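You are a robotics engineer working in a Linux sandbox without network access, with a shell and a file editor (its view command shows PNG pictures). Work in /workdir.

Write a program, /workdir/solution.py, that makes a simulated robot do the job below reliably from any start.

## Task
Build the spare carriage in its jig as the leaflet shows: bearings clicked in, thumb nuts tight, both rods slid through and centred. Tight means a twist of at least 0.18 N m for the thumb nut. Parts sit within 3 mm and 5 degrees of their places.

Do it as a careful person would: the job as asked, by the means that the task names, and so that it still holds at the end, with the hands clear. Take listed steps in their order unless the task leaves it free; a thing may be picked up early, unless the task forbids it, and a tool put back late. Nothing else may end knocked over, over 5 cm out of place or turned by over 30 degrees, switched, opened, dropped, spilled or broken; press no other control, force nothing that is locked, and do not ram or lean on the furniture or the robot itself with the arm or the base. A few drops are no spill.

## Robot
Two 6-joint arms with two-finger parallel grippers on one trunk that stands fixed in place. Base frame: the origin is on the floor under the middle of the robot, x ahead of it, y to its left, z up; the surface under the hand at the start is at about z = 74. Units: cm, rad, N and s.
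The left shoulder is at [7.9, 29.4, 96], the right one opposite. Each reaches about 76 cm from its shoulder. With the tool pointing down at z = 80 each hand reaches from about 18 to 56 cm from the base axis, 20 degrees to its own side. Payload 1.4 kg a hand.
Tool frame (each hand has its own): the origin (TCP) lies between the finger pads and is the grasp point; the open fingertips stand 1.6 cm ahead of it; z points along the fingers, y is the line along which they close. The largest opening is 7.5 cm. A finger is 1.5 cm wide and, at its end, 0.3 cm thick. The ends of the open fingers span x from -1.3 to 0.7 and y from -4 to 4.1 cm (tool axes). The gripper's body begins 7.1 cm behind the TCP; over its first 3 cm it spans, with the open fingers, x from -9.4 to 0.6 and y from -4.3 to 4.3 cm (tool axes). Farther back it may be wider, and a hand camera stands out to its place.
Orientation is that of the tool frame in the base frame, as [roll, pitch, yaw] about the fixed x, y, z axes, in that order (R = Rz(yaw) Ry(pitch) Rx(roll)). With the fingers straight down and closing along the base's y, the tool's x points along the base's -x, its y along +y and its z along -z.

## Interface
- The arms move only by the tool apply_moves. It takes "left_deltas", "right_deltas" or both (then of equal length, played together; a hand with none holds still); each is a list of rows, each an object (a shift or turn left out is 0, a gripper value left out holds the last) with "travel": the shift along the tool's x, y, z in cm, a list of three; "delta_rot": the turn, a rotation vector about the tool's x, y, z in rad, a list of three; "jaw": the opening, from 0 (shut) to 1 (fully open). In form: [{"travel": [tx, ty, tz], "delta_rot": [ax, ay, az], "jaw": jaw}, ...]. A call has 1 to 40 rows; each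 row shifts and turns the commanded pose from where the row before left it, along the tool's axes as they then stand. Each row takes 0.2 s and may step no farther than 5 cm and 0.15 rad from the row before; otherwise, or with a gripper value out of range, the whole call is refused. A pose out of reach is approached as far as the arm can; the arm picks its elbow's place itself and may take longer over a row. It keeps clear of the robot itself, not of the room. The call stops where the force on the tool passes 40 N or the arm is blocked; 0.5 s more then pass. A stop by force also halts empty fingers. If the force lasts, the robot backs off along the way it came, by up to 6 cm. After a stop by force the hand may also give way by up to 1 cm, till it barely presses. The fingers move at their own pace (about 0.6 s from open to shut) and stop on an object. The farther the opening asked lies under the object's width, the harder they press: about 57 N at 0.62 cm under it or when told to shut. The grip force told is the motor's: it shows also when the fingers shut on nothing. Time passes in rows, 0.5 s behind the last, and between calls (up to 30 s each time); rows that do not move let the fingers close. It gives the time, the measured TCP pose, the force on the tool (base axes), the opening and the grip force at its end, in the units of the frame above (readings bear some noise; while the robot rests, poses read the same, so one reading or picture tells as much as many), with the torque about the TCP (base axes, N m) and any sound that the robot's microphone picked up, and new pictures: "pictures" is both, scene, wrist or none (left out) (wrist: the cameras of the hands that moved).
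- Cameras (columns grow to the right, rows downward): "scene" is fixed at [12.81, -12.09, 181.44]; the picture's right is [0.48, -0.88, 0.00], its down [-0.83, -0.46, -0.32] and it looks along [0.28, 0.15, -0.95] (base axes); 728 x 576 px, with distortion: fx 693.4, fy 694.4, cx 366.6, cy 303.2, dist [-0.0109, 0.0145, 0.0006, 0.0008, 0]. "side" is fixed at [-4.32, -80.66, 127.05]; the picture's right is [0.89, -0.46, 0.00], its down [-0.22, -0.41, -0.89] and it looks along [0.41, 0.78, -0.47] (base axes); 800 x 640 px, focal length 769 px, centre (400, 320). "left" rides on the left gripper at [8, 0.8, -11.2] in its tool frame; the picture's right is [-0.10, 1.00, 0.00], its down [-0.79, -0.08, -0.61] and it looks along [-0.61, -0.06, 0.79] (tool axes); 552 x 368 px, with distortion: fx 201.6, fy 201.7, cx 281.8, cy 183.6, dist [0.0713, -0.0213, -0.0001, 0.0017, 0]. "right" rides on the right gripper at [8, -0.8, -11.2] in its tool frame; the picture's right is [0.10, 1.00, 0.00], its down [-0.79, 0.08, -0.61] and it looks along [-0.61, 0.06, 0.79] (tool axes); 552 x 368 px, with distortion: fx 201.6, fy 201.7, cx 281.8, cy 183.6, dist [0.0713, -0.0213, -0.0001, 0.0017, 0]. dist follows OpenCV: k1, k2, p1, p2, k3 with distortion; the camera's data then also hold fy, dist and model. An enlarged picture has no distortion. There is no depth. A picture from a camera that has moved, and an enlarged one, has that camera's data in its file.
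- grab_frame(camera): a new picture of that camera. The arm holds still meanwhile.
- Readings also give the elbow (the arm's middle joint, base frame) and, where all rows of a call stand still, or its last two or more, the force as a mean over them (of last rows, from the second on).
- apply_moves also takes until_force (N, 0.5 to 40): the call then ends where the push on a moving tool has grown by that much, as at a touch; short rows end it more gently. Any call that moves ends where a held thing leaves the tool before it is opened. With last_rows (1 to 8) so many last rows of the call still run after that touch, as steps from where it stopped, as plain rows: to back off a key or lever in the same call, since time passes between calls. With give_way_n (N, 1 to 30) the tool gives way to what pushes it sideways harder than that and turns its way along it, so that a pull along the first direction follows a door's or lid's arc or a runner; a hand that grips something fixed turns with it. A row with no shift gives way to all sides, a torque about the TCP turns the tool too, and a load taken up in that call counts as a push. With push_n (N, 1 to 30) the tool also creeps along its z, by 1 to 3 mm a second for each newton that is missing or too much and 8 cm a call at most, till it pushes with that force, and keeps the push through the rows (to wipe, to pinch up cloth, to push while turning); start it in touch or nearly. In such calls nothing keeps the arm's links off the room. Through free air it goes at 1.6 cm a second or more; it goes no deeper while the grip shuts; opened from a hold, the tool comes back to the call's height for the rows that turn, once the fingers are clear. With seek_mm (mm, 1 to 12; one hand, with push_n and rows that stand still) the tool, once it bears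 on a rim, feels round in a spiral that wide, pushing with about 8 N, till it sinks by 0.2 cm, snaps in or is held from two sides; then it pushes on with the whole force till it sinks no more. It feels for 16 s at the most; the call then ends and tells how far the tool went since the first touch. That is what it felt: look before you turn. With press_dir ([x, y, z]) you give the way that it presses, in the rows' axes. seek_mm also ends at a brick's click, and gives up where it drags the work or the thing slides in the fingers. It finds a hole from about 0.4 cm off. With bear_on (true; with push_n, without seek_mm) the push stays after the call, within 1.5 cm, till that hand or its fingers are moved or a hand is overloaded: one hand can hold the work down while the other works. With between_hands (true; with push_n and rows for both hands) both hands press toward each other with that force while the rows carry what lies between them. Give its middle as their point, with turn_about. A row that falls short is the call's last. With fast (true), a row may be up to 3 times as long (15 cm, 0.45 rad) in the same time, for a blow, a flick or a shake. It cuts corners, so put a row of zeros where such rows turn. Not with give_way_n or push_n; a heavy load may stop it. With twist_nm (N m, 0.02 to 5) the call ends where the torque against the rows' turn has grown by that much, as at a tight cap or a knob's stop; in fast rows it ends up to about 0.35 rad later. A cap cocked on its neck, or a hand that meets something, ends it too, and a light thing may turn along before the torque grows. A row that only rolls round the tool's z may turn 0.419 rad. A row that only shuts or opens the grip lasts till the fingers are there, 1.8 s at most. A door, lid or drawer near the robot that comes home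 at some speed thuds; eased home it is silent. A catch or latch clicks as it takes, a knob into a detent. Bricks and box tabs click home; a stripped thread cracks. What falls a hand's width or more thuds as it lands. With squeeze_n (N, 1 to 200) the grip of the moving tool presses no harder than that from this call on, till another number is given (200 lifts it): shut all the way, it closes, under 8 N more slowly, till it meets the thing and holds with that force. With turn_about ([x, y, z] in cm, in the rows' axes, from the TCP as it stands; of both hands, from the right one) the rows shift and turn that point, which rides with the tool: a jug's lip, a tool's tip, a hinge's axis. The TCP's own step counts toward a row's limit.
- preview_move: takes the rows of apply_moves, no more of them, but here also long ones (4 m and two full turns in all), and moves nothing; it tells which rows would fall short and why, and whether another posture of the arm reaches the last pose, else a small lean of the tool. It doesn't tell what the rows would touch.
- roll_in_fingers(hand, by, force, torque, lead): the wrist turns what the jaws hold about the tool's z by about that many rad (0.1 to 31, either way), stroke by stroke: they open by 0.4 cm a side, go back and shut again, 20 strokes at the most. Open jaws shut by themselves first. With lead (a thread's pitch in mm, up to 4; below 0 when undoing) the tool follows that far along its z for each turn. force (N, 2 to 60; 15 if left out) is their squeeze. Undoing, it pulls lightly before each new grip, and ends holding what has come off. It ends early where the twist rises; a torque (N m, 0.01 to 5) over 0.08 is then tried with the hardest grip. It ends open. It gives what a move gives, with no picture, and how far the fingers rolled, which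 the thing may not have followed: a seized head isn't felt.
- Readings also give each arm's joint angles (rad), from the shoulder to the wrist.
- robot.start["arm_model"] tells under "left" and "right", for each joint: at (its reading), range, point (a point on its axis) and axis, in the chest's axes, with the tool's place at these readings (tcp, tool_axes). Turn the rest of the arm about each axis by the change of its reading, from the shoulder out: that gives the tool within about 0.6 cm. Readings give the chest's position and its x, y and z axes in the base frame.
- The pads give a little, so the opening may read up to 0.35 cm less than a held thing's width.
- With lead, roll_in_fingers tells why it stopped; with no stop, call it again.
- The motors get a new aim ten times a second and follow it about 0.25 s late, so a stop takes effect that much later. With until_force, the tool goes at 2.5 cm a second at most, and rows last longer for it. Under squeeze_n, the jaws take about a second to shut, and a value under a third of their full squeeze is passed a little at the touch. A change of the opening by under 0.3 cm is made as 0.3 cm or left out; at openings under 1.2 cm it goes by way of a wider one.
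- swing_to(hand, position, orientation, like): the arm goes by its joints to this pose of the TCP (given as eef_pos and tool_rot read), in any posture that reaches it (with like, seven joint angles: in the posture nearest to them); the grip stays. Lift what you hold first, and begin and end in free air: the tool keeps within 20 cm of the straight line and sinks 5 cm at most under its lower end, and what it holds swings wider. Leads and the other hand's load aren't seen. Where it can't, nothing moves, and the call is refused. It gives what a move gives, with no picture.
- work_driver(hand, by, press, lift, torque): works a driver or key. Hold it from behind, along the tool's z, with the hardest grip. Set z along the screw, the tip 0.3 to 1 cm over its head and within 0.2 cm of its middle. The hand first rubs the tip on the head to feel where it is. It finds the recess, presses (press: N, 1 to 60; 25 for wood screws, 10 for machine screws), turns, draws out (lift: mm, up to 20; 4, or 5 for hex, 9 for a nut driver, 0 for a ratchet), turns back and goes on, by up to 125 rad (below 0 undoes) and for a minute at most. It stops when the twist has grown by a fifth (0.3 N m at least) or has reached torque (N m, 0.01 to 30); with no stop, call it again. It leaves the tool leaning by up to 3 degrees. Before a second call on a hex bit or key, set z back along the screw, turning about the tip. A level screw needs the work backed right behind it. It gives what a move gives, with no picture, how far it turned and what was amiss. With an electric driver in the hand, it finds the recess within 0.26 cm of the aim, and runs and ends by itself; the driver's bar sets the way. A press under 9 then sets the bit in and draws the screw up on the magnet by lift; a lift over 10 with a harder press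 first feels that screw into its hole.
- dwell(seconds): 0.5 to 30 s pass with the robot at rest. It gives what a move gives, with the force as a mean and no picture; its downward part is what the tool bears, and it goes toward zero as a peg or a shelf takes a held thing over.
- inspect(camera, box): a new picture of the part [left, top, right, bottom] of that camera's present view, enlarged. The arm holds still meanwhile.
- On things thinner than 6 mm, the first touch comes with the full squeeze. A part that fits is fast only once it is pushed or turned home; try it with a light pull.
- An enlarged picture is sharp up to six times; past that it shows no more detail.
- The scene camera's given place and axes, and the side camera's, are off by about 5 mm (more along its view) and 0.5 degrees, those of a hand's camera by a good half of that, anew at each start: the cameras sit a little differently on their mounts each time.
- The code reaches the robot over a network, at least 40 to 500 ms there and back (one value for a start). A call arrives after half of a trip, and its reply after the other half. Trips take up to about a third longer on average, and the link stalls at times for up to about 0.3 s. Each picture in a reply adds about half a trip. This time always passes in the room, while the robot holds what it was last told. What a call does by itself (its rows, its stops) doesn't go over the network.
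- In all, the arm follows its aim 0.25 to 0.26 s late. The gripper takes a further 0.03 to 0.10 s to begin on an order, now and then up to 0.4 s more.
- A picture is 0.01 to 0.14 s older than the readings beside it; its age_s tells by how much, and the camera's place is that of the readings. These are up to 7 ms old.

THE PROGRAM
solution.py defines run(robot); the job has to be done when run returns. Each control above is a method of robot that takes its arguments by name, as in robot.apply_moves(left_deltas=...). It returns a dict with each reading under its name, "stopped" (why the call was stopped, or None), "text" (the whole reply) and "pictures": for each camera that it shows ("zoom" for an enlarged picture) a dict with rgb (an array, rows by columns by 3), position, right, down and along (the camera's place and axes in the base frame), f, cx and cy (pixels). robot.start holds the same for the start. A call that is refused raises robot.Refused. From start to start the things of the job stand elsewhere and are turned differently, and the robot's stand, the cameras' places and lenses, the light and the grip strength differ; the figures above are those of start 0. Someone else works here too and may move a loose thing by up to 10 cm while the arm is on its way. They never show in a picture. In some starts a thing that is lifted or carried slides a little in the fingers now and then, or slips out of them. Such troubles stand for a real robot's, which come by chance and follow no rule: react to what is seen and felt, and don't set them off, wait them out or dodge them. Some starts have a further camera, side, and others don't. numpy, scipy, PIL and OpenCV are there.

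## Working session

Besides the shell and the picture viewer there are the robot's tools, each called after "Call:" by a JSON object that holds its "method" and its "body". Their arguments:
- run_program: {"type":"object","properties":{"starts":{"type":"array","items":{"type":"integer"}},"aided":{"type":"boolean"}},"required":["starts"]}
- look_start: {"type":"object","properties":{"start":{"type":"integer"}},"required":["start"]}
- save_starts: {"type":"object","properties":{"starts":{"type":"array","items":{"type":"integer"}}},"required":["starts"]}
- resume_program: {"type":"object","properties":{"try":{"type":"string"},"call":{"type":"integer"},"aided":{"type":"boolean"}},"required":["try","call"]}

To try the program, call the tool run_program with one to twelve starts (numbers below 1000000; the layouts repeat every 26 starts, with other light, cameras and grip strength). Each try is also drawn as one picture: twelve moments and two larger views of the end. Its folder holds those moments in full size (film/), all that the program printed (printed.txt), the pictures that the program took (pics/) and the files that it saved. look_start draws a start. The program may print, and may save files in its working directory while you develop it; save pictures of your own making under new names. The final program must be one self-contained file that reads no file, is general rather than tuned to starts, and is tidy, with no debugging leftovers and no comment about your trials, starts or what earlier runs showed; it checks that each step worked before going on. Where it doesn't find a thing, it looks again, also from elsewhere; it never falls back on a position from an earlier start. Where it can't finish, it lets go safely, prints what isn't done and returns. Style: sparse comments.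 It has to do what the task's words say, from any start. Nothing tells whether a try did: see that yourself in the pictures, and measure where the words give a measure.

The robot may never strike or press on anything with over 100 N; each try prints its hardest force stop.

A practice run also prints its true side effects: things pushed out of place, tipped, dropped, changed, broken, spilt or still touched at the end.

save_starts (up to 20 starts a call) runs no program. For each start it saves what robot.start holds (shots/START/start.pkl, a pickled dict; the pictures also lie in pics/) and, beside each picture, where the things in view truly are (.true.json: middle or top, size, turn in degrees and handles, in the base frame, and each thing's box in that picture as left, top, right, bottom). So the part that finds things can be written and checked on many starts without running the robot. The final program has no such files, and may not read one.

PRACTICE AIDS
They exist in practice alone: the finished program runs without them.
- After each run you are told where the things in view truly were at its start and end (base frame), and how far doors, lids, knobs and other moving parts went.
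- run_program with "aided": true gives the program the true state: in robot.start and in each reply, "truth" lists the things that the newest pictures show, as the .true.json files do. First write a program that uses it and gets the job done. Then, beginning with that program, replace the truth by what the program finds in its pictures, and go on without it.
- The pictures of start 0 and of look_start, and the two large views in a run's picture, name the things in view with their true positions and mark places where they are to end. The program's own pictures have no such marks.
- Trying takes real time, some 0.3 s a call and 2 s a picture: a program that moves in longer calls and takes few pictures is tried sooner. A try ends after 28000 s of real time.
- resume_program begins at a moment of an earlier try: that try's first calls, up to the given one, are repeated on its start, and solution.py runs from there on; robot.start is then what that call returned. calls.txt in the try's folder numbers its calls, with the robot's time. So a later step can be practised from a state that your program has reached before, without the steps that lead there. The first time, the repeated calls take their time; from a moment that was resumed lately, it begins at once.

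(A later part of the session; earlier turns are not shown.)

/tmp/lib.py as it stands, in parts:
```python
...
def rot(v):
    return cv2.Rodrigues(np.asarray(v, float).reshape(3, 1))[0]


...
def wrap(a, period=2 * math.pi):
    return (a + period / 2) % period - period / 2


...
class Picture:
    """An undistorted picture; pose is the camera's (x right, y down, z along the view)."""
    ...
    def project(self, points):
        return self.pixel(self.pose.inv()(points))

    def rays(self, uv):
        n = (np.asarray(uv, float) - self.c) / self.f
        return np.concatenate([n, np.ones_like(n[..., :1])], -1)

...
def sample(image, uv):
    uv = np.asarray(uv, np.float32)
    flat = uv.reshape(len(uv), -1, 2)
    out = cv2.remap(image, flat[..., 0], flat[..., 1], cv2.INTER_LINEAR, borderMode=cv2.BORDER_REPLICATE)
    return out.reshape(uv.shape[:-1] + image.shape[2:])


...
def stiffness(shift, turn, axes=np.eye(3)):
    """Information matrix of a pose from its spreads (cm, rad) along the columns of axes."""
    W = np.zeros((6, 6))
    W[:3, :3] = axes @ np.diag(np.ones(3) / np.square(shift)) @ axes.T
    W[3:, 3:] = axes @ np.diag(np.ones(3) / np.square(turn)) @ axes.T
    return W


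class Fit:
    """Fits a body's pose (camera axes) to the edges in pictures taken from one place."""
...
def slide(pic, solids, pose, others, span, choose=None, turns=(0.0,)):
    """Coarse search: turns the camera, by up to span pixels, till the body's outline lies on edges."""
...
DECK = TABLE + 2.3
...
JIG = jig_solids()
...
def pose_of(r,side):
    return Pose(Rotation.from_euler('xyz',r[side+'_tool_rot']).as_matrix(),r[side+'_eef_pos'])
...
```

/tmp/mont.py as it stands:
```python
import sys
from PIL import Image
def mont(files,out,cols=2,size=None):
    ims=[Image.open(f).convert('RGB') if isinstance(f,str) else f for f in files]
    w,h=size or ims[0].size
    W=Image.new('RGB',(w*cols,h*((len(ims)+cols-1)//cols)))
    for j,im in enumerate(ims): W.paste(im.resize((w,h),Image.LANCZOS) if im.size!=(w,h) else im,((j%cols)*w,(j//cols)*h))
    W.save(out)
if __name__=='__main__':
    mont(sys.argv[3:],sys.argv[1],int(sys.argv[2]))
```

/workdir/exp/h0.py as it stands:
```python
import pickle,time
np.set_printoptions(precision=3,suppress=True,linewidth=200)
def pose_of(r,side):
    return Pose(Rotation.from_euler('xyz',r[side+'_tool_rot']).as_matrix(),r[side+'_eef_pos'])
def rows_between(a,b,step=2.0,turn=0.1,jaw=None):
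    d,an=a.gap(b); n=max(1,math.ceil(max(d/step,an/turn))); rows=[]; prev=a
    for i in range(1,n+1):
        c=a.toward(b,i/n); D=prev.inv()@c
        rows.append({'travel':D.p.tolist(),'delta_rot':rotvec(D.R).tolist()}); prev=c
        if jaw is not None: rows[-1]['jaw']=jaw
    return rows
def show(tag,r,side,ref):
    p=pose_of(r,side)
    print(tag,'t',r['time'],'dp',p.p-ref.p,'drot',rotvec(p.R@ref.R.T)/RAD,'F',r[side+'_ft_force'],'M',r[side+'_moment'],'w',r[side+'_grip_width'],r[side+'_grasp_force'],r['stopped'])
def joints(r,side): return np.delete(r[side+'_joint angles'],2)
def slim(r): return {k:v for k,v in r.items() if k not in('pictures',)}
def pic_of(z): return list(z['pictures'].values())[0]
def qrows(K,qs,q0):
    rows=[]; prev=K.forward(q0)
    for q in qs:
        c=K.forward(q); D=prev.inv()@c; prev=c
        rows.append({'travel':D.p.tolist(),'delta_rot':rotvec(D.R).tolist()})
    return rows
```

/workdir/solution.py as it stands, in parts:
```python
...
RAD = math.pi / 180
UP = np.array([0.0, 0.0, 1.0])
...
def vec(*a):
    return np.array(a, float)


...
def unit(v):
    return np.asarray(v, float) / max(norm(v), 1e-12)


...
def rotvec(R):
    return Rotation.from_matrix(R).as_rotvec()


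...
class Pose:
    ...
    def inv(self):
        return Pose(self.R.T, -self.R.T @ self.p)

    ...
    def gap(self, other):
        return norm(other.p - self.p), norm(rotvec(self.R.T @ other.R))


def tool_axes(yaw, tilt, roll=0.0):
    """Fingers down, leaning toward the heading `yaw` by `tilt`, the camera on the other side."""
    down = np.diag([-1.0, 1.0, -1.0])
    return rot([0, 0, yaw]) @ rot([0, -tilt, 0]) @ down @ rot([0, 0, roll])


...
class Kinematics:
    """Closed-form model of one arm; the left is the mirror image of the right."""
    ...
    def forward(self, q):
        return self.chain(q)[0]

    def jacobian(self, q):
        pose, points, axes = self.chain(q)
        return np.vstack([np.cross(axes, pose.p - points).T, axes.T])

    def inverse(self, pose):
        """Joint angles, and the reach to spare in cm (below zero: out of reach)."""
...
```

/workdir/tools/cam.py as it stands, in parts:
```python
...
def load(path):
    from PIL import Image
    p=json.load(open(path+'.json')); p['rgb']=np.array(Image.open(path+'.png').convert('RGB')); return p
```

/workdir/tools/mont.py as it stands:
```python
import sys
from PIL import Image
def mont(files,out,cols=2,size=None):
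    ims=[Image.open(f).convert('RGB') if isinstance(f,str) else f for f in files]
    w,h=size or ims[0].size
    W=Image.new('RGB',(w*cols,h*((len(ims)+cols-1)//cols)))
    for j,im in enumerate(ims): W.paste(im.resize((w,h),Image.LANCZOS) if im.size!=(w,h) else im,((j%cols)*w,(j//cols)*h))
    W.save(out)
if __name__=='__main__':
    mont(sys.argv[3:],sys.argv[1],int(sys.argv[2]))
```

View /workdir/pics/lay.png

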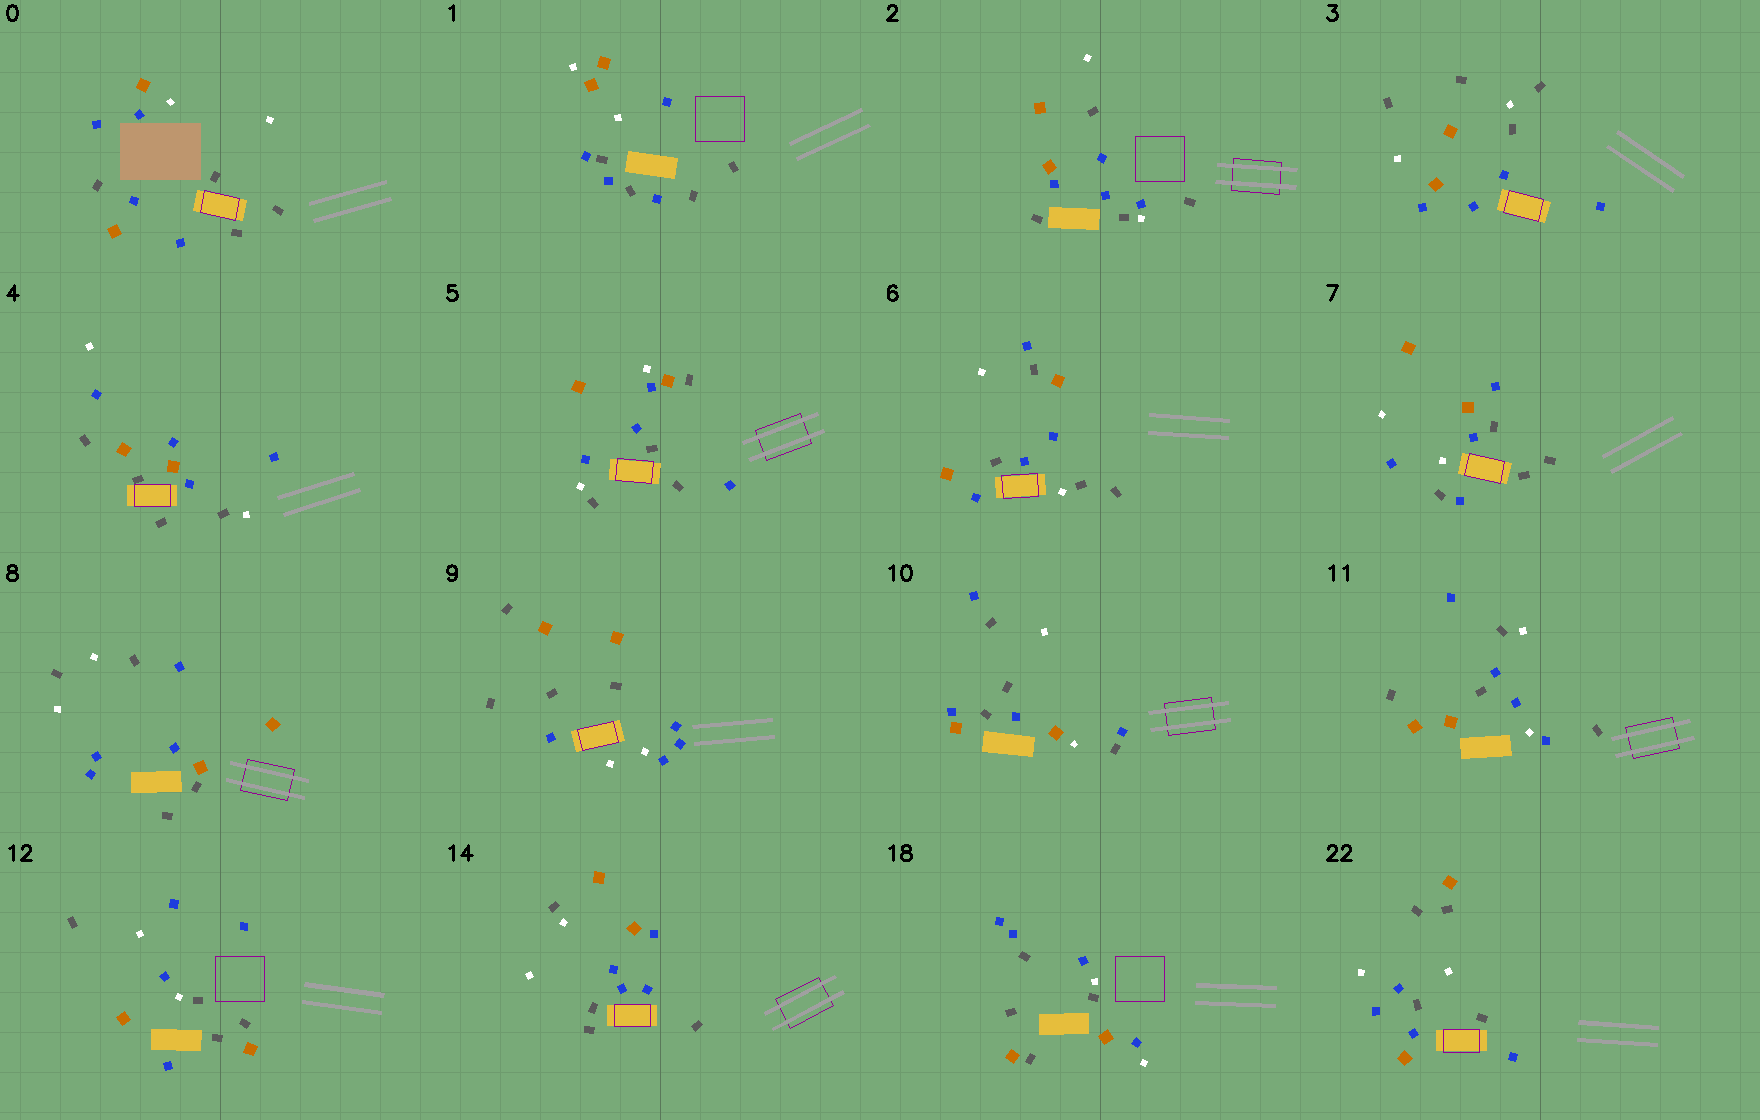

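```bash
cd /workdir; cat > exp/e4.py <<'E'
def run(robot):
    side='right'; K=Kinematics(side,[6,-30,96]); log=[]
    def mv(rows,**k): return robot.apply_moves(**{side+'_deltas':rows},**k)
    def swing(T): return robot.swing_to(hand=side,position=T.p.tolist(),orientation=Rotation.from_matrix(T.R).as_euler('xyz').tolist())
    still=lambda n,**k:[{'travel':[0,0,0],**k}]*n
    def zoom(cam,p,P,k):
        R=np.array([p['right'],p['down'],p['along']]); q=R@(np.array(P)-p['position']); u=p['f']*q[0]/q[2]+p['cx']; v=p['f']*q[1]/q[2]+p['cy']
        h,w=p['rgb'].shape[:2]; a=w/k/2; b=h/k/2
        u=min(max(u,a),w-a); v=min(max(v,b),h-b)
        return pic_of(robot.inspect(camera=cam,box=[int(u-a),int(v-b),int(u+a),int(v+b)]))
    sp=robot.start['pictures']['side']; P=vec(42,-22,90); ray=unit(P-sp['position'])
    z=unit(-UP+ray*(ray@UP))
    for tag,R in [('y',np.c_[np.cross(ray,z),ray,z]),('x',np.c_[-ray,np.cross(z,-ray),z])]:
        T=Pose(R,P)
        try:
            swing(T); r=mv(still(4))
        except robot.Refused as e:
            print(tag,e); continue
        log.append(('grip'+tag,None,slim(r),[zoom('side',sp,T([-3,0,-7]),2.2),zoom('side',sp,T([-1,0,-1]),6)]))
        if tag=='x':
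            r=mv(still(4,jaw=0.2)); log.append(('grip'+tag,None,slim(r),[zoom('side',sp,T([-1,0,-1]),6)]))
    # repeatability
    T=Pose(tool_axes(20*RAD,30*RAD),[53.2,-5,84]); swing(T); r=mv(still(4,jaw=1)); q=q0=K.inverse(T)[0]
    dq=np.linalg.solve(K.jacobian(q0),[0,0,-1,0,0,0]); print('descent',dq)
    D=vec(.009,.027,.015,.022,.013,.014); s=np.where(np.abs(dq)>0.004,np.sign(dq),1)
    rng=np.random.default_rng(0)
    for k in range(14):
        g=q0+(rng.uniform(-1,1,6)*0.003 if k>3 else 0)
        b=g-s*(2*D+0.012)-dq
        n=3 if k<9 else 6
        r=mv(qrows(K,[b,b,b]+[b+(g-b)*(i+1)/n for i in range(n)]+[g,g],q)); q=g
        log.append(('ilc',g,slim(r),[pic_of(robot.inspect(camera=side,box=[130,0,420,193]))]))
    for w in (0,.1,.2,.35,.6):
        r=mv(still(4,jaw=w)); log.append(('jaw',w,slim(r),[pic_of(robot.inspect(camera=side,box=[190,130,374,253]))]))
    # stiffness
    T=Pose(tool_axes(11*RAD,35*RAD),[57,-20,80]); swing(T); r=mv(still(4,jaw=0)); q=K.inverse(T)[0]
    for zz in np.arange(78,73.9,-0.5):
        g=K.inverse(Pose(T.R,[57,-20,zz]))[0]; r=mv(qrows(K,[g,g,g],q)); q=g; log.append(('down',g,slim(r),None))
    g0=q.copy(); kp=vec(80,80,80,40,10,10)
    for F in [(0,0,-4),(0,0,-8),(0,0,-12),(0,0,-16),(0,0,-20),(0,0,-25),(0,4,-20),(0,-4,-20),(4,0,-20),(-4,0,-20),(0,0,-10),(0,0,0)]:
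        g=g0+K.jacobian(g0)[:3].T@vec(*F)/100/kp
        r=mv(qrows(K,[(g+q)/2,g,g,g,g],q)); q=g; log.append(('press',g,slim(r),None))
    def probe(tag):
        r=mv([{'travel':(T.R.T@[0,0,2]).tolist()}]*3+still(2)); log.append((tag+' up',None,slim(r),None))
        r=mv([{'travel':(T.R.T@[0,0,-1]).tolist()}]*3+still(2)); log.append((tag+' dn',None,slim(r),None))
    probe('plain')
    down=(T.R.T@[0,0,-1])
    for tag,rows,kw in [('until',[{'travel':(down*.5).tolist()}]*24,dict(until_force=5)),
                        ('push',[{'travel':(down*1).tolist()}]*4+still(20),dict(push_n=15,press_dir=down.tolist())),
                        ('seek',still(3),dict(push_n=12,press_dir=down.tolist(),seek_mm=4))]:
        swing(T); r=mv(still(3)); log.append((tag+' start',None,slim(r),None))
        if tag=='seek': mv([{'travel':(down*1).tolist()}]*4)
        r=mv(rows,**kw); log.append((tag,None,slim(r),None))
        r=mv(still(4)); log.append((tag+' after',None,slim(r),None))
        probe(tag)
    pickle.dump(log,open('log.pkl','wb'))
E
cat src/*.py exp/h0.py exp/e4.py > solution.py
```

```text
(no output)
```

Call:
{"method": "run_program", "body": {"starts": [12]}}

```text
start 12: the program crashed; ended at 12 s after 13 calls; force stops 0; side effects: none; picture: runs/008_start12/film.png
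truly, at the start (base frame, cm): belt idler middle [31.5, 13.0, 74.7], turned 9.0 degrees; belt idler middle [53.8, 13.8, 75.5], turned 40.0 degrees; belt idler middle [66.4, -6.0, 74.7], turned -95.0 degrees; belt idler middle [72.0, 11.5, 74.7], turned 83.0 degrees; spacer middle [64.5, 20.0, 75.0], turned 120.0 degrees; spacer middle [48.8, 10.2, 75.8], turned -23.0 degrees; guide rod middle [46.2, -30.5, 76.0], turned -98.0 degrees; guide rod middle [50.5, -31.1, 76.0], turned -98.0 degrees; cover plate middle [38.0, 10.9, 75.6], turned -92.0 degrees; linear bearing middle [47.9, 5.5, 74.7], turned 88.0 degrees; linear bearing middle [67.4, 36.8, 74.7], turned 30.0 degrees; linear bearing middle [42.1, -6.2, 74.7], turned -126.0 degrees; linear bearing middle [38.5, 0.7, 74.7], turned 89.0 degrees; thumb nut middle [43.4, 24.1, 74.6], turned 39.0 degrees; thumb nut middle [35.7, -7.6, 74.6], turned 160.0 degrees; carriage base middle [53.2, -5.0, 77.8], turned -90.0 degrees
truly, at the end (base frame, cm): belt idler middle [31.5, 13.0, 74.7], turned 9.0 degrees; belt idler middle [53.8, 13.8, 75.5], turned 40.0 degrees; belt idler middle [66.4, -6.0, 74.7], turned -95.0 degrees; belt idler middle [72.0, 11.5, 74.7], turned 83.0 degrees; spacer middle [64.5, 20.0, 75.0], turned 120.0 degrees; spacer middle [48.8, 10.2, 75.8], turned -23.0 degrees; guide rod middle [46.2, -30.5, 76.0], turned -98.0 degrees; guide rod middle [50.5, -31.1, 76.0], turned -98.0 degrees; cover plate middle [38.0, 10.9, 75.6], turned -92.0 degrees; linear bearing middle [47.9, 5.5, 74.7], turned 88.0 degrees; linear bearing middle [67.4, 36.8, 74.7], turned 30.0 degrees; linear bearing middle [42.1, -6.2, 74.7], turned -126.0 degrees; linear bearing middle [38.5, 0.7, 74.7], turned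 89.0 degrees; thumb nut middle [43.4, 24.1, 74.6], turned 39.0 degrees; thumb nut middle [35.7, -7.6, 74.6], turned 160.0 degrees; carriage base middle [53.2, -5.0, 77.8], turned -90.0 degrees
descent [-0.     0.012  0.019 -0.032  0.    -0.   ]
Traceback (most recent call last):
  File "solution.py", line 514, in run
    r=mv(qrows(K,[b,b,b]+[b+(g-b)*(i+1)/n for i in range(n)]+[g,g],q)); q=g
  File "solution.py", line 486, in mv
    def mv(rows,**k): return robot.apply_moves(**{side+'_deltas':rows},**k)
                             ~~~~~~~~~~~~~~~~~^^^^^^^^^^^^^^^^^^^^^^^^^^^^^
Refused: row 1 steps farther than a row can; nothing moved
```

```bash
cd /workdir; python3 - <<'E'
s=open('exp/h0.py').read()
s=s[:s.index('def qrows')]+'''def qrows(K,qs,q0):
    rows=[]; prev=K.forward(q0)
    for q in qs:
        d,a=prev.gap(K.forward(q)); n=max(1,math.ceil(max(d/4.5,a/0.14)))
        for i in range(n):
            c=K.forward(q0+(q-q0)*(i+1)/n); D=prev.inv()@c; prev=c
            rows.append({'travel':D.p.tolist(),'delta_rot':rotvec(D.R).tolist()})
        q0=q
    return rows
'''
open('exp/h0.py','w').write(s)
E
cat src/*.py exp/h0.py exp/e4.py > solution.py; ls runs/008_start12/pics/*zoom.png; python3 tools/mont.py pics/m1.png 2 $(ls runs/008_start12/pics/*zoom.png | head -4)
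```

```text
runs/008_start12/pics/003_zoom.png
runs/008_start12/pics/004_zoom.png
runs/008_start12/pics/008_zoom.png
runs/008_start12/pics/009_zoom.png
runs/008_start12/pics/011_zoom.png
```

View /workdir/pics/m1.png

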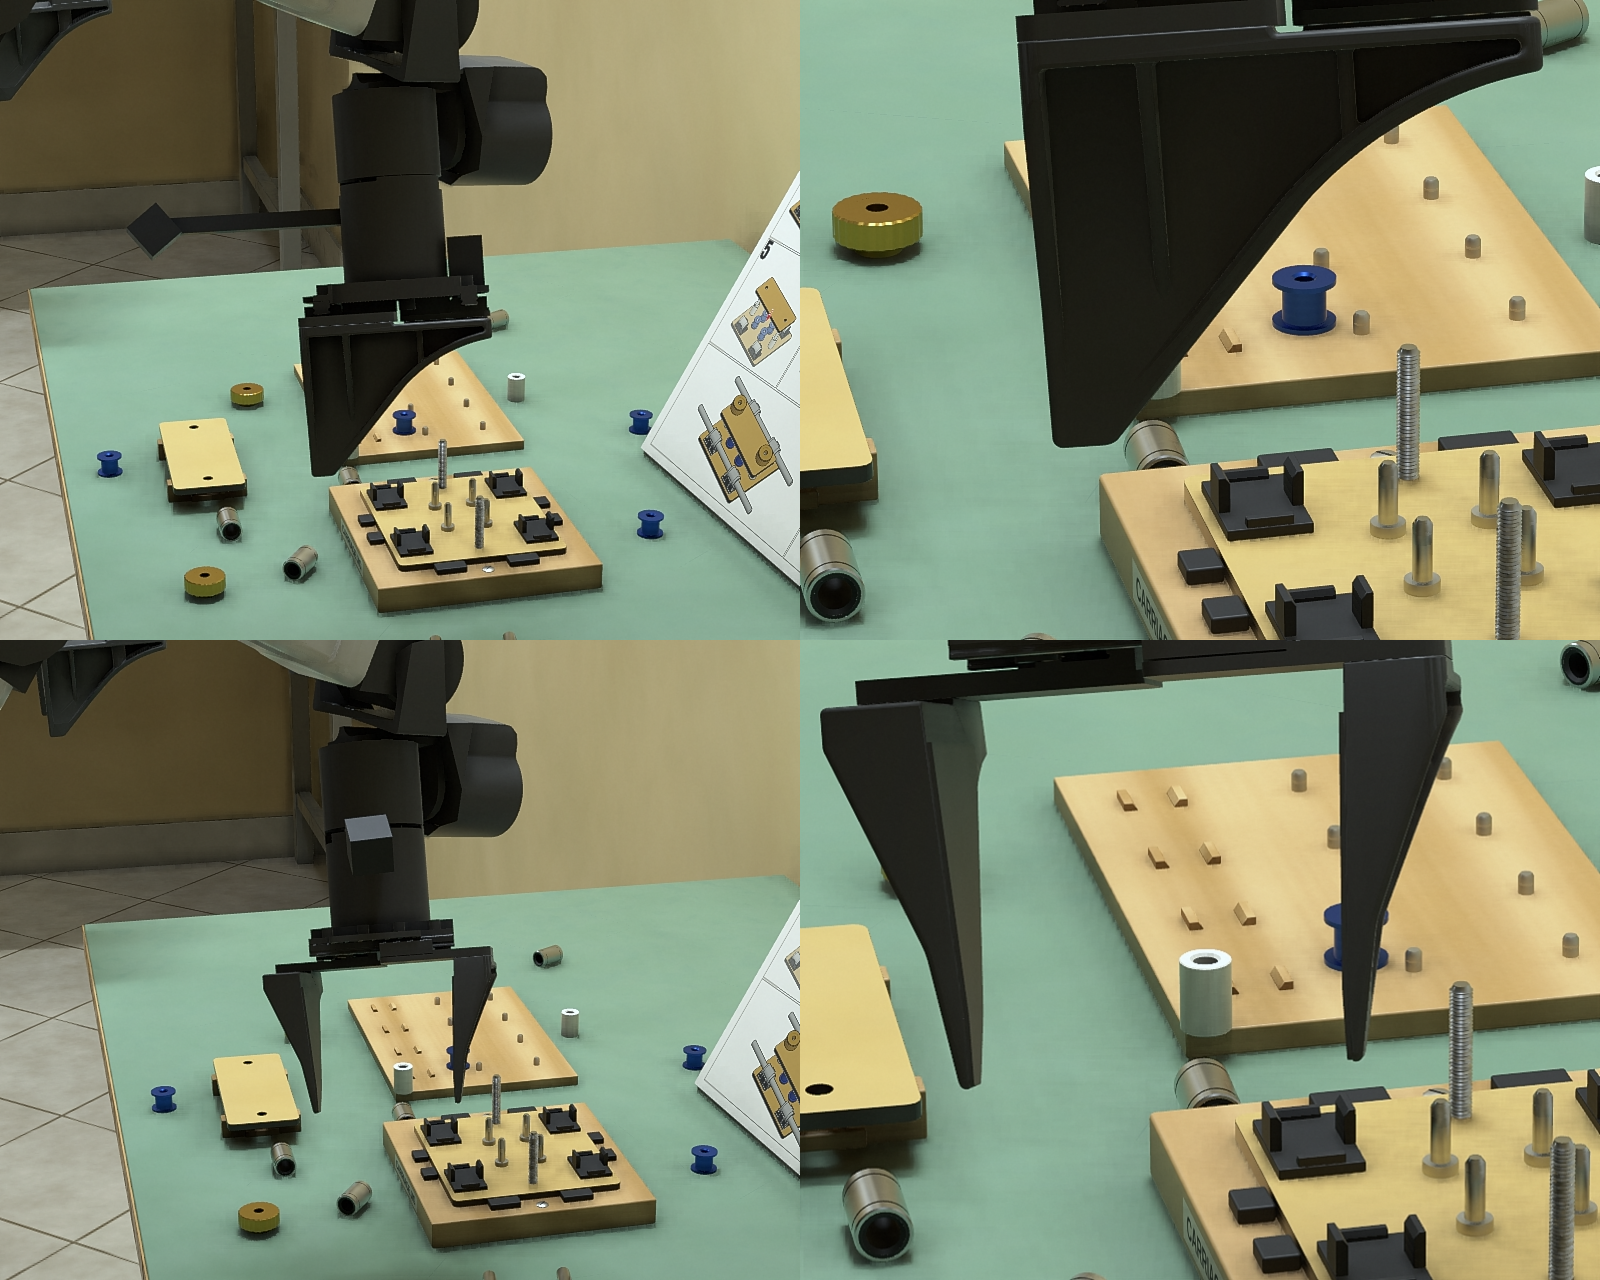

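Call:
{"method": "run_program", "body": {"starts": [12]}}

```text
start 12: the program ran to its end; ended at 151 s after 94 calls; force stops 0; side effects: none; picture: runs/009_start12/film.png
truly, at the start (base frame, cm): belt idler middle [31.5, 13.0, 74.7], turned 9.0 degrees; belt idler middle [53.8, 13.8, 75.5], turned 40.0 degrees; belt idler middle [66.4, -6.0, 74.7], turned -95.0 degrees; belt idler middle [72.0, 11.5, 74.7], turned 83.0 degrees; spacer middle [64.5, 20.0, 75.0], turned 120.0 degrees; spacer middle [48.8, 10.2, 75.8], turned -23.0 degrees; guide rod middle [46.2, -30.5, 76.0], turned -98.0 degrees; guide rod middle [50.5, -31.1, 76.0], turned -98.0 degrees; cover plate middle [38.0, 10.9, 75.6], turned -92.0 degrees; linear bearing middle [47.9, 5.5, 74.7], turned 88.0 degrees; linear bearing middle [67.4, 36.8, 74.7], turned 30.0 degrees; linear bearing middle [42.1, -6.2, 74.7], turned -126.0 degrees; linear bearing middle [38.5, 0.7, 74.7], turned 89.0 degrees; thumb nut middle [43.4, 24.1, 74.6], turned 39.0 degrees; thumb nut middle [35.7, -7.6, 74.6], turned 160.0 degrees; carriage base middle [53.2, -5.0, 77.8], turned -90.0 degrees
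truly, at the end (base frame, cm): belt idler middle [31.5, 13.0, 74.7], turned 9.0 degrees; belt idler middle [53.8, 13.8, 75.5], turned 40.0 degrees; belt idler middle [66.4, -6.0, 74.7], turned -95.0 degrees; belt idler middle [72.0, 11.5, 74.7], turned 83.0 degrees; spacer middle [64.5, 20.0, 75.0], turned 120.0 degrees; spacer middle [48.8, 10.2, 75.8], turned -23.0 degrees; guide rod middle [46.2, -30.5, 76.0], turned -98.0 degrees; guide rod middle [50.5, -31.1, 76.0], turned -98.0 degrees; cover plate middle [38.0, 10.9, 75.6], turned -92.0 degrees; linear bearing middle [47.9, 5.5, 74.7], turned 88.0 degrees; linear bearing middle [67.4, 36.8, 74.7], turned 30.0 degrees; linear bearing middle [42.1, -6.2, 74.7], turned -126.0 degrees; linear bearing middle [38.5, 0.7, 74.7], turned 89.0 degrees; thumb nut middle [43.4, 24.1, 74.6], turned 39.0 degrees; thumb nut middle [35.7, -7.6, 74.6], turned 160.0 degrees; rod rest middle [48.3, -30.8, 75.0], turned -98.0 degrees
descent [-0.     0.012  0.019 -0.032  0.    -0.   ]
```

```bash
cd /workdir; cat src/*.py exp/h0.py > /tmp/lib.py; cat > /tmp/t.py <<'E'
exec(open('/tmp/lib.py').read())
L=pickle.load(open('runs/009_start12/log.pkl','rb'))
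K=Kinematics('right',[6,-30,96])
JG=Pose(None,[53.2,-5,DECK]); prev=None
CAM=None
for t,q,r,pics in L:
    P=pose_of(r,'right'); m=K.inverse(P)[0]
    if t=='ilc':
        pic=Picture(pics[0]); pose=pic.pose.inv()@JG
        pose=slide(pic,JIG,pose,(),50) if prev is None else pic.pose.inv()@prev
        f=Fit([pic],JIG,pose,stiffness(2,.1)); W=pic.pose@f.pose; prev=W
        tip=(W.inv()@P)(vec(0,0,1.2))
        print(t,np.round(1000*(m-q),1),np.round(10*(P.p-K.forward(q).p),1),'true',np.round(10*(tip+JG.p-K.forward(q)(vec(0,0,1.2))),1),round(f.support,2))
    elif t in('down','press'):
        J=K.jacobian(m); J[:3]/=100
        print(t,np.round(1000*(q-m)).astype(int),np.round(J.T@np.r_[r['right_ft_force'],r['right_moment']],2),P.p,r['right_ft_force'],r['right_moment'])
    elif not t.startswith(('grip','jaw')):
        print(t,r['time'],P.p,np.round(rotvec(P.R@tool_axes(11*RAD,35*RAD).T)/RAD,1),r['right_ft_force'],r['stopped'],[l for l in r['text'].split('\n') if not l.startswith(('left','right','time','chest'))])
    elif t=='jaw': print(q,r['right_grip_width'],r['right_grasp_force'])
E
python3 /tmp/t.py
```

```text
ilc [ -6.  -22.2 -17.2  27.4 -12.5 -13.4] [ 1.9 -0.9 14.7] true [-11.9   5.7  29.1] 0.77
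ilc [ -9.2 -23.  -15.6  23.5 -12.2 -10.3] [ 3.1 -2.1 14.9] true [-11.1   4.4  29.7] 0.93
ilc [ -6.9 -20.9 -17.9  31.6 -14.6 -13.9] [ 1.2 -1.5 13.9] true [-13.1   5.1  28.5] 0.93
ilc [ -7.6 -18.7 -22.2  31.7 -14.2  -8.6] [ 2.2 -1.2 14.2] true [-11.9   5.3  28.7] 0.94
ilc [ -7.3 -17.9 -23.8  33.4 -16.7 -13.9] [ 1.9 -0.9 14.1] true [-12.5   5.5  28.8] 0.93
ilc [ -5.2 -27.3 -12.   22.7 -17.7 -12.7] [ 1.4  0.3 16. ] true [-13.    7.2  30.7] 0.94
ilc [ -7.9 -26.3 -14.3  22.1 -20.5 -15.8] [ 2.5 -0.4 16.2] true [-12.1   6.2  31.2] 0.93
ilc [ -4.2 -21.5 -21.7  27.2 -17.2 -12.8] [ 2.2  1.2 15.9] true [-12.4   7.8  30.6] 0.94
ilc [ -7.9 -19.7 -30.1  33.8 -19.9 -14.4] [ 3.6  0.2 17. ] true [-10.7   6.7  31.6] 0.93
ilc [ -6.9 -27.6 -14.1  19.5 -18.3 -14.6] [ 3.   0.1 17.2] true [-11.5   6.8  32. ] 0.94
ilc [ -8.  -27.2 -10.3  23.7 -18.3 -12.2] [ 1.4 -1.2 15.3] true [-13.2   5.4  29.9] 0.94
ilc [ -8.7 -26.5 -17.6  26.5 -17.5 -16.3] [ 2.9 -1.2 17.1] true [-11.4   5.2  31.7] 0.93
ilc [ -9.5 -28.2 -14.   22.2 -22.3 -18. ] [ 2.9 -0.9 17.1] true [-11.4   5.6  31.9] 0.94
ilc [-10.4 -23.3 -17.9  24.8 -19.2 -15.7] [ 3.3 -1.7 15.7] true [-11.1   4.8  30.6] 0.94
0 0.0 40.4
0.1 0.81 0.1
0.2 1.51 0.1
0.35 2.61 0.1
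0.6 4.49 0.1
down [  1  27  13 -26 -16 -11] [-0.31 -1.42 -1.01 -0.3   0.16  0.03] [ 57.4  -20.18  79.48] [0.7, -0.3, 2.9] [-0.06, 0.13, -0.09]
down [  1  29  13 -26 -13  -9] [ 0.26 -1.4  -0.96 -0.27 -0.01  0.09] [ 57.44 -20.16  79.1 ] [0.4, 0.8, 2.9] [-0.08, 0.14, -0.11]
down [  2  26  16 -28 -14 -10] [-0.03 -1.7  -1.37 -0.49  0.09  0.05] [ 57.48 -20.19  78.5 ] [1.4, 0.4, 3.2] [-0.09, 0.15, -0.1]
down [  1  27  15 -26 -14  -9] [ 0.36 -1.51 -1.23 -0.45 -0.08  0.11] [ 57.52 -20.14  78.06] [1.2, 1.1, 2.8] [-0.03, 0.15, -0.09]
down [  2  28  14 -28 -13  -9] [-0.4  -1.6  -1.07 -0.34  0.18  0.02] [ 57.48 -20.18  77.55] [0.6, -0.5, 3.2] [-0.05, 0.1, -0.08]
down [  1  26  13 -24 -13  -9] [-0.11 -1.83 -1.27 -0.42  0.05  0.07] [ 57.51 -20.13  76.96] [0.8, 0.1, 3.6] [-0.01, 0.14, -0.08]
down [  1  27  15 -28 -13  -9] [-0.24 -1.77 -1.03 -0.26  0.14  0.02] [ 57.53 -20.15  76.51] [0.1, -0.3, 3.8] [-0.07, 0.14, -0.08]
down [  0  27  15 -28 -14 -10] [-0.51 -1.87 -1.52 -0.59  0.19  0.  ] [ 57.54 -20.1   76.01] [1.9, -0.5, 3.3] [-0.04, 0.14, -0.06]
down [  1  27  14 -27 -13  -9] [-0.6  -2.01 -1.38 -0.46  0.24  0.06] [ 57.55 -20.14  75.51] [1.1, -0.7, 3.9] [-0.04, 0.15, -0.13]
press [  1  37  17 -10 -13  -9] [-0.26 -4.08 -2.4  -0.78  0.13  0.06] [ 56.92 -20.27  74.43] [0.1, -0.3, 8.3] [-0.02, 0.06, -0.1]
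press [  1  61  31  -2 -14  -7] [-0.05 -5.96 -2.91 -0.76  0.07  0.04] [ 56.88 -20.3   74.39] [-2.3, -0.4, 13.0] [-0.02, 0.01, -0.07]
press [  1  87  41  12 -14  -8] [ 0.17 -8.05 -3.85 -1.   -0.02  0.04] [ 56.8  -20.3   74.34] [-3.6, -0.3, 17.7] [0.01, -0.03, -0.03]
press [  1 116  41  43 -13  -6] [ -0.41 -10.09  -4.24  -0.93   0.22   0.02] [ 56.76 -20.29  74.29] [-6.6, -1.9, 23.1] [-0.01, -0.1, -0.09]
press [  1 141  56  51 -13  -6] [  0.43 -11.64  -4.5   -0.81  -0.1    0.13] [ 56.71 -20.3   74.26] [-9.5, -0.8, 27.3] [0.07, -0.14, -0.09]
press [  1 164  65  73 -13  -6] [ -0.37 -13.82  -5.39  -1.11   0.16  -0.05] [ 56.41 -20.34  73.72] [-10.6, -2.8, 32.3] [0.08, -0.32, 0.02]
press [ 25 140  46  56 -73  11] [ -1.81 -11.46  -3.79  -0.49   0.67  -0.16] [ 56.69 -20.12  74.25] [-11.2, -5.7, 27.7] [0.01, -0.34, -0.03]
press [-19 144  53  63  45 -23] [  1.53 -11.69  -4.04  -0.57  -0.43   0.16] [ 56.75 -20.69  74.23] [-11.9, 0.9, 28.1] [0.08, -0.25, -0.03]
press [  0 130  31  41  -2  -9] [ 0.03 -9.8  -1.96  0.39  0.05  0.04] [ 56.82 -20.52  74.25] [-15.3, -2.7, 25.7] [0.09, -0.4, -0.05]
press [  5 149  67  81 -24  -3] [ -0.11 -12.37  -5.13  -1.17   0.12  -0.01] [ 56.53 -20.26  74.  ] [-8.5, -1.8, 28.4] [0.01, -0.24, -0.03]
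press [  0  79  16  37 -13  -7] [ 0.13 -6.31 -0.95  0.44 -0.    0.06] [ 56.85 -20.24  74.32] [-11.2, -1.8, 17.0] [0.07, -0.3, -0.05]
press [  0  15 -16  11 -13  -7] [ 0.34 -1.22  1.07  0.87 -0.07  0.03] [ 56.99 -20.21  74.39] [-7.3, -0.7, 5.2] [0.01, -0.2, -0.02]
plain up 98.0 [ 56.52 -20.34  78.42] [-0.6  1.  -0.8] [-1.2, -0.9, -3.2] None []
plain dn 99.6 [ 56.89 -20.26  77.87] [-0.5  0.3 -0.8] [-2.8, -0.4, 2.2] None []
until start 101.8 [ 56.29 -20.36  77.74] [-0.8  1.8 -0.8] [-0.2, -0.7, -3.7] None []
until 105.7 [ 57.5  -20.17  74.42] [-0.4 -0.7 -0.8] [-1.8, 0.2, 2.1] stopped in row 17 (right hand): the force on the tool changed by as much as was asked; the commanded pose now lies on the row's line, as far along as the tool got ["stopped in row 17 (right hand): the force on the tool changed by as much as was asked; the commanded pose now lies on the row's line, as far along as the tool got"]
until after 107.2 [ 57.5  -20.18  74.43] [-0.4 -0.7 -0.8] [-0.7, -0.1, 1.4] None []
until up 108.8 [ 56.77 -20.26  78.61] [-0.6  0.7 -0.7] [-0.9, -0.8, -3.4] None []
until dn 110.5 [ 57.3 -20.2  78.5] [-0.4 -0.5 -0.8] [-1.8, -0.5, 2.5] None []
push start 112.7 [ 56.64 -20.26  78.24] [-0.6  1.1 -0.6] [0.1, -0.1, -3.8] None []
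push 118.1 [ 57.34 -20.13  74.36] [-0.4 -0.1 -0.7] [-11.4, -2.3, 19.0] None []
push after 119.6 [ 57.34 -20.13  74.36] [-0.4 -0.2 -0.7] [-11.6, -2.2, 17.6] None []
push up 121.2 [ 57.27 -20.14  75.7 ] [-0.4 -0.1 -0.7] [5.1, 1.7, -3.6] None []
push dn 122.9 [ 57.53 -20.09  75.29] [-0.3 -0.8 -0.7] [-0.2, 0.3, 3.6] None []
seek start 125.1 [ 56.74 -20.28  78.74] [-0.5  0.5 -0.6] [-1.2, 0.5, -2.4] None []
seek 146.1 [ 57.63 -20.31  74.38] [-0.1 -0.7 -0.3] [-4.6, -0.6, 12.4] None ['the right tool went since the first touch: [0.01, -0.01, 0.0]']
seek after 147.5 [ 57.63 -20.31  74.38] [-0.1 -0.8 -0.3] [-3.7, -0.2, 11.6] None []
seek up 149.2 [ 57.3  -20.35  77.14] [-0.2 -0.5 -0.3] [5.5, 0.1, -3.0] None []
seek dn 150.8 [ 57.58 -20.31  76.48] [-0.1 -1.  -0.3] [0.7, 0.4, 3.7] None []
```

```bash
cd /workdir; cat > /tmp/t.py <<'E'
exec(open('/tmp/lib.py').read())
from PIL import Image
import sys; sys.path.insert(0,'tools'); from mont import mont
L=pickle.load(open('runs/009_start12/log.pkl','rb'))
def rect(pic,P,u,v,o,lo,hi,k,step=1):
    a=np.arange(lo[0],hi[0],1/k); b=np.arange(lo[1],hi[1],1/k)
    X=o+a[None,:,None]*u+b[:,None,None]*v
    im=sample(pic.rgb,pic.project(P(X)).astype(np.float32))
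    im=(255*(im/255)**.5).astype(np.uint8).copy()
    for x in range(math.ceil(lo[0]),math.ceil(hi[0]),step):
        c=int((x-lo[0])*k); cv2.line(im,(c,0),(c,len(b)),(255,0,0) if x==0 else (255,255,0),1); cv2.putText(im,str(x),(c+2,12),0,.45,(255,255,255),1)
    for y in range(math.ceil(lo[1]),math.ceil(hi[1]),step):
        c=int((y-lo[1])*k); cv2.line(im,(0,c),(len(a),c),(255,0,0) if y==0 else (255,255,0),1); cv2.putText(im,str(y),(2,c-2),0,.45,(255,255,255),1)
    return Image.fromarray(im)
ex,ey,ez=np.eye(3); ims=[]
t,q,r,pics=L[0]; P=pose_of(r,'right')
# align by two features
def back(pic,P,uv,axis,val):
    C=P.inv()@pic.pose; d=pic.rays(uv)@C.R.T; return C.p+d*(val-C.p[axis])/d[axis]
pic=Picture(pics[1])
print([back(pic,P,vec(*uv),1,-3.9) for uv in [(255,445),(315,443),(217,15),(740,20)]])
a=back(pic,P,vec(253,446),1,-3.9); b=back(pic,P,vec(218,42),1,-3.9)
ang=math.atan2((a-b)[0],(a-b)[2]); P2=P@Pose(rot([0,ang,0]),a)@Pose(None,[-.62,3.9,-1.6]); print(ang/RAD)
ims.append(rect(pic,P2,-ex,ez,-3.9*ey,(-2,-8),(11,3),60))
ims.append(rect(Picture(pics[0]),P2,-ex,ez,0*ey,(-13,-28),(15,3),26,2))
t,q,r,pics=L[1]; P=pose_of(r,'right'); pic=Picture(pics[1])
a=back(pic,P,vec(180,446),0,.6); b=back(pic,P,vec(547,420),0,.6); print(a,b)
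ang=math.atan2((b-a)[2],(b-a)[1]); ang=wrap(ang,math.pi); P2=P@Pose(rot([ang,0,0]),(a+b)/2)@Pose(None,[-.6,0,-1.6])
ims.append(rect(pic,P2,ey,ez,.6*ex,(-7,-8),(7,3),60))
ims.append(rect(Picture(pics[0]),P2,ey,ez,-2*ex,(-14,-28),(14,3),26,2))
W=Image.new('RGB',(1580,1620))
for im,p in zip(ims,[(0,0),(850,0),(0,810),(850,810)]): W.paste(im,p)
W.save('pics/m1.png')
E
python3 /tmp/t.py
```

```text
[array([ 1.456, -3.9  ,  1.404]), array([ 0.289, -3.9  ,  1.367]), array([ 2.194, -3.9  , -6.977]), array([-8.034, -3.9  , -6.911])]
-4.9296991218399535
[0.6   4.469 1.228] [ 0.6   -2.842  0.78 ]
```

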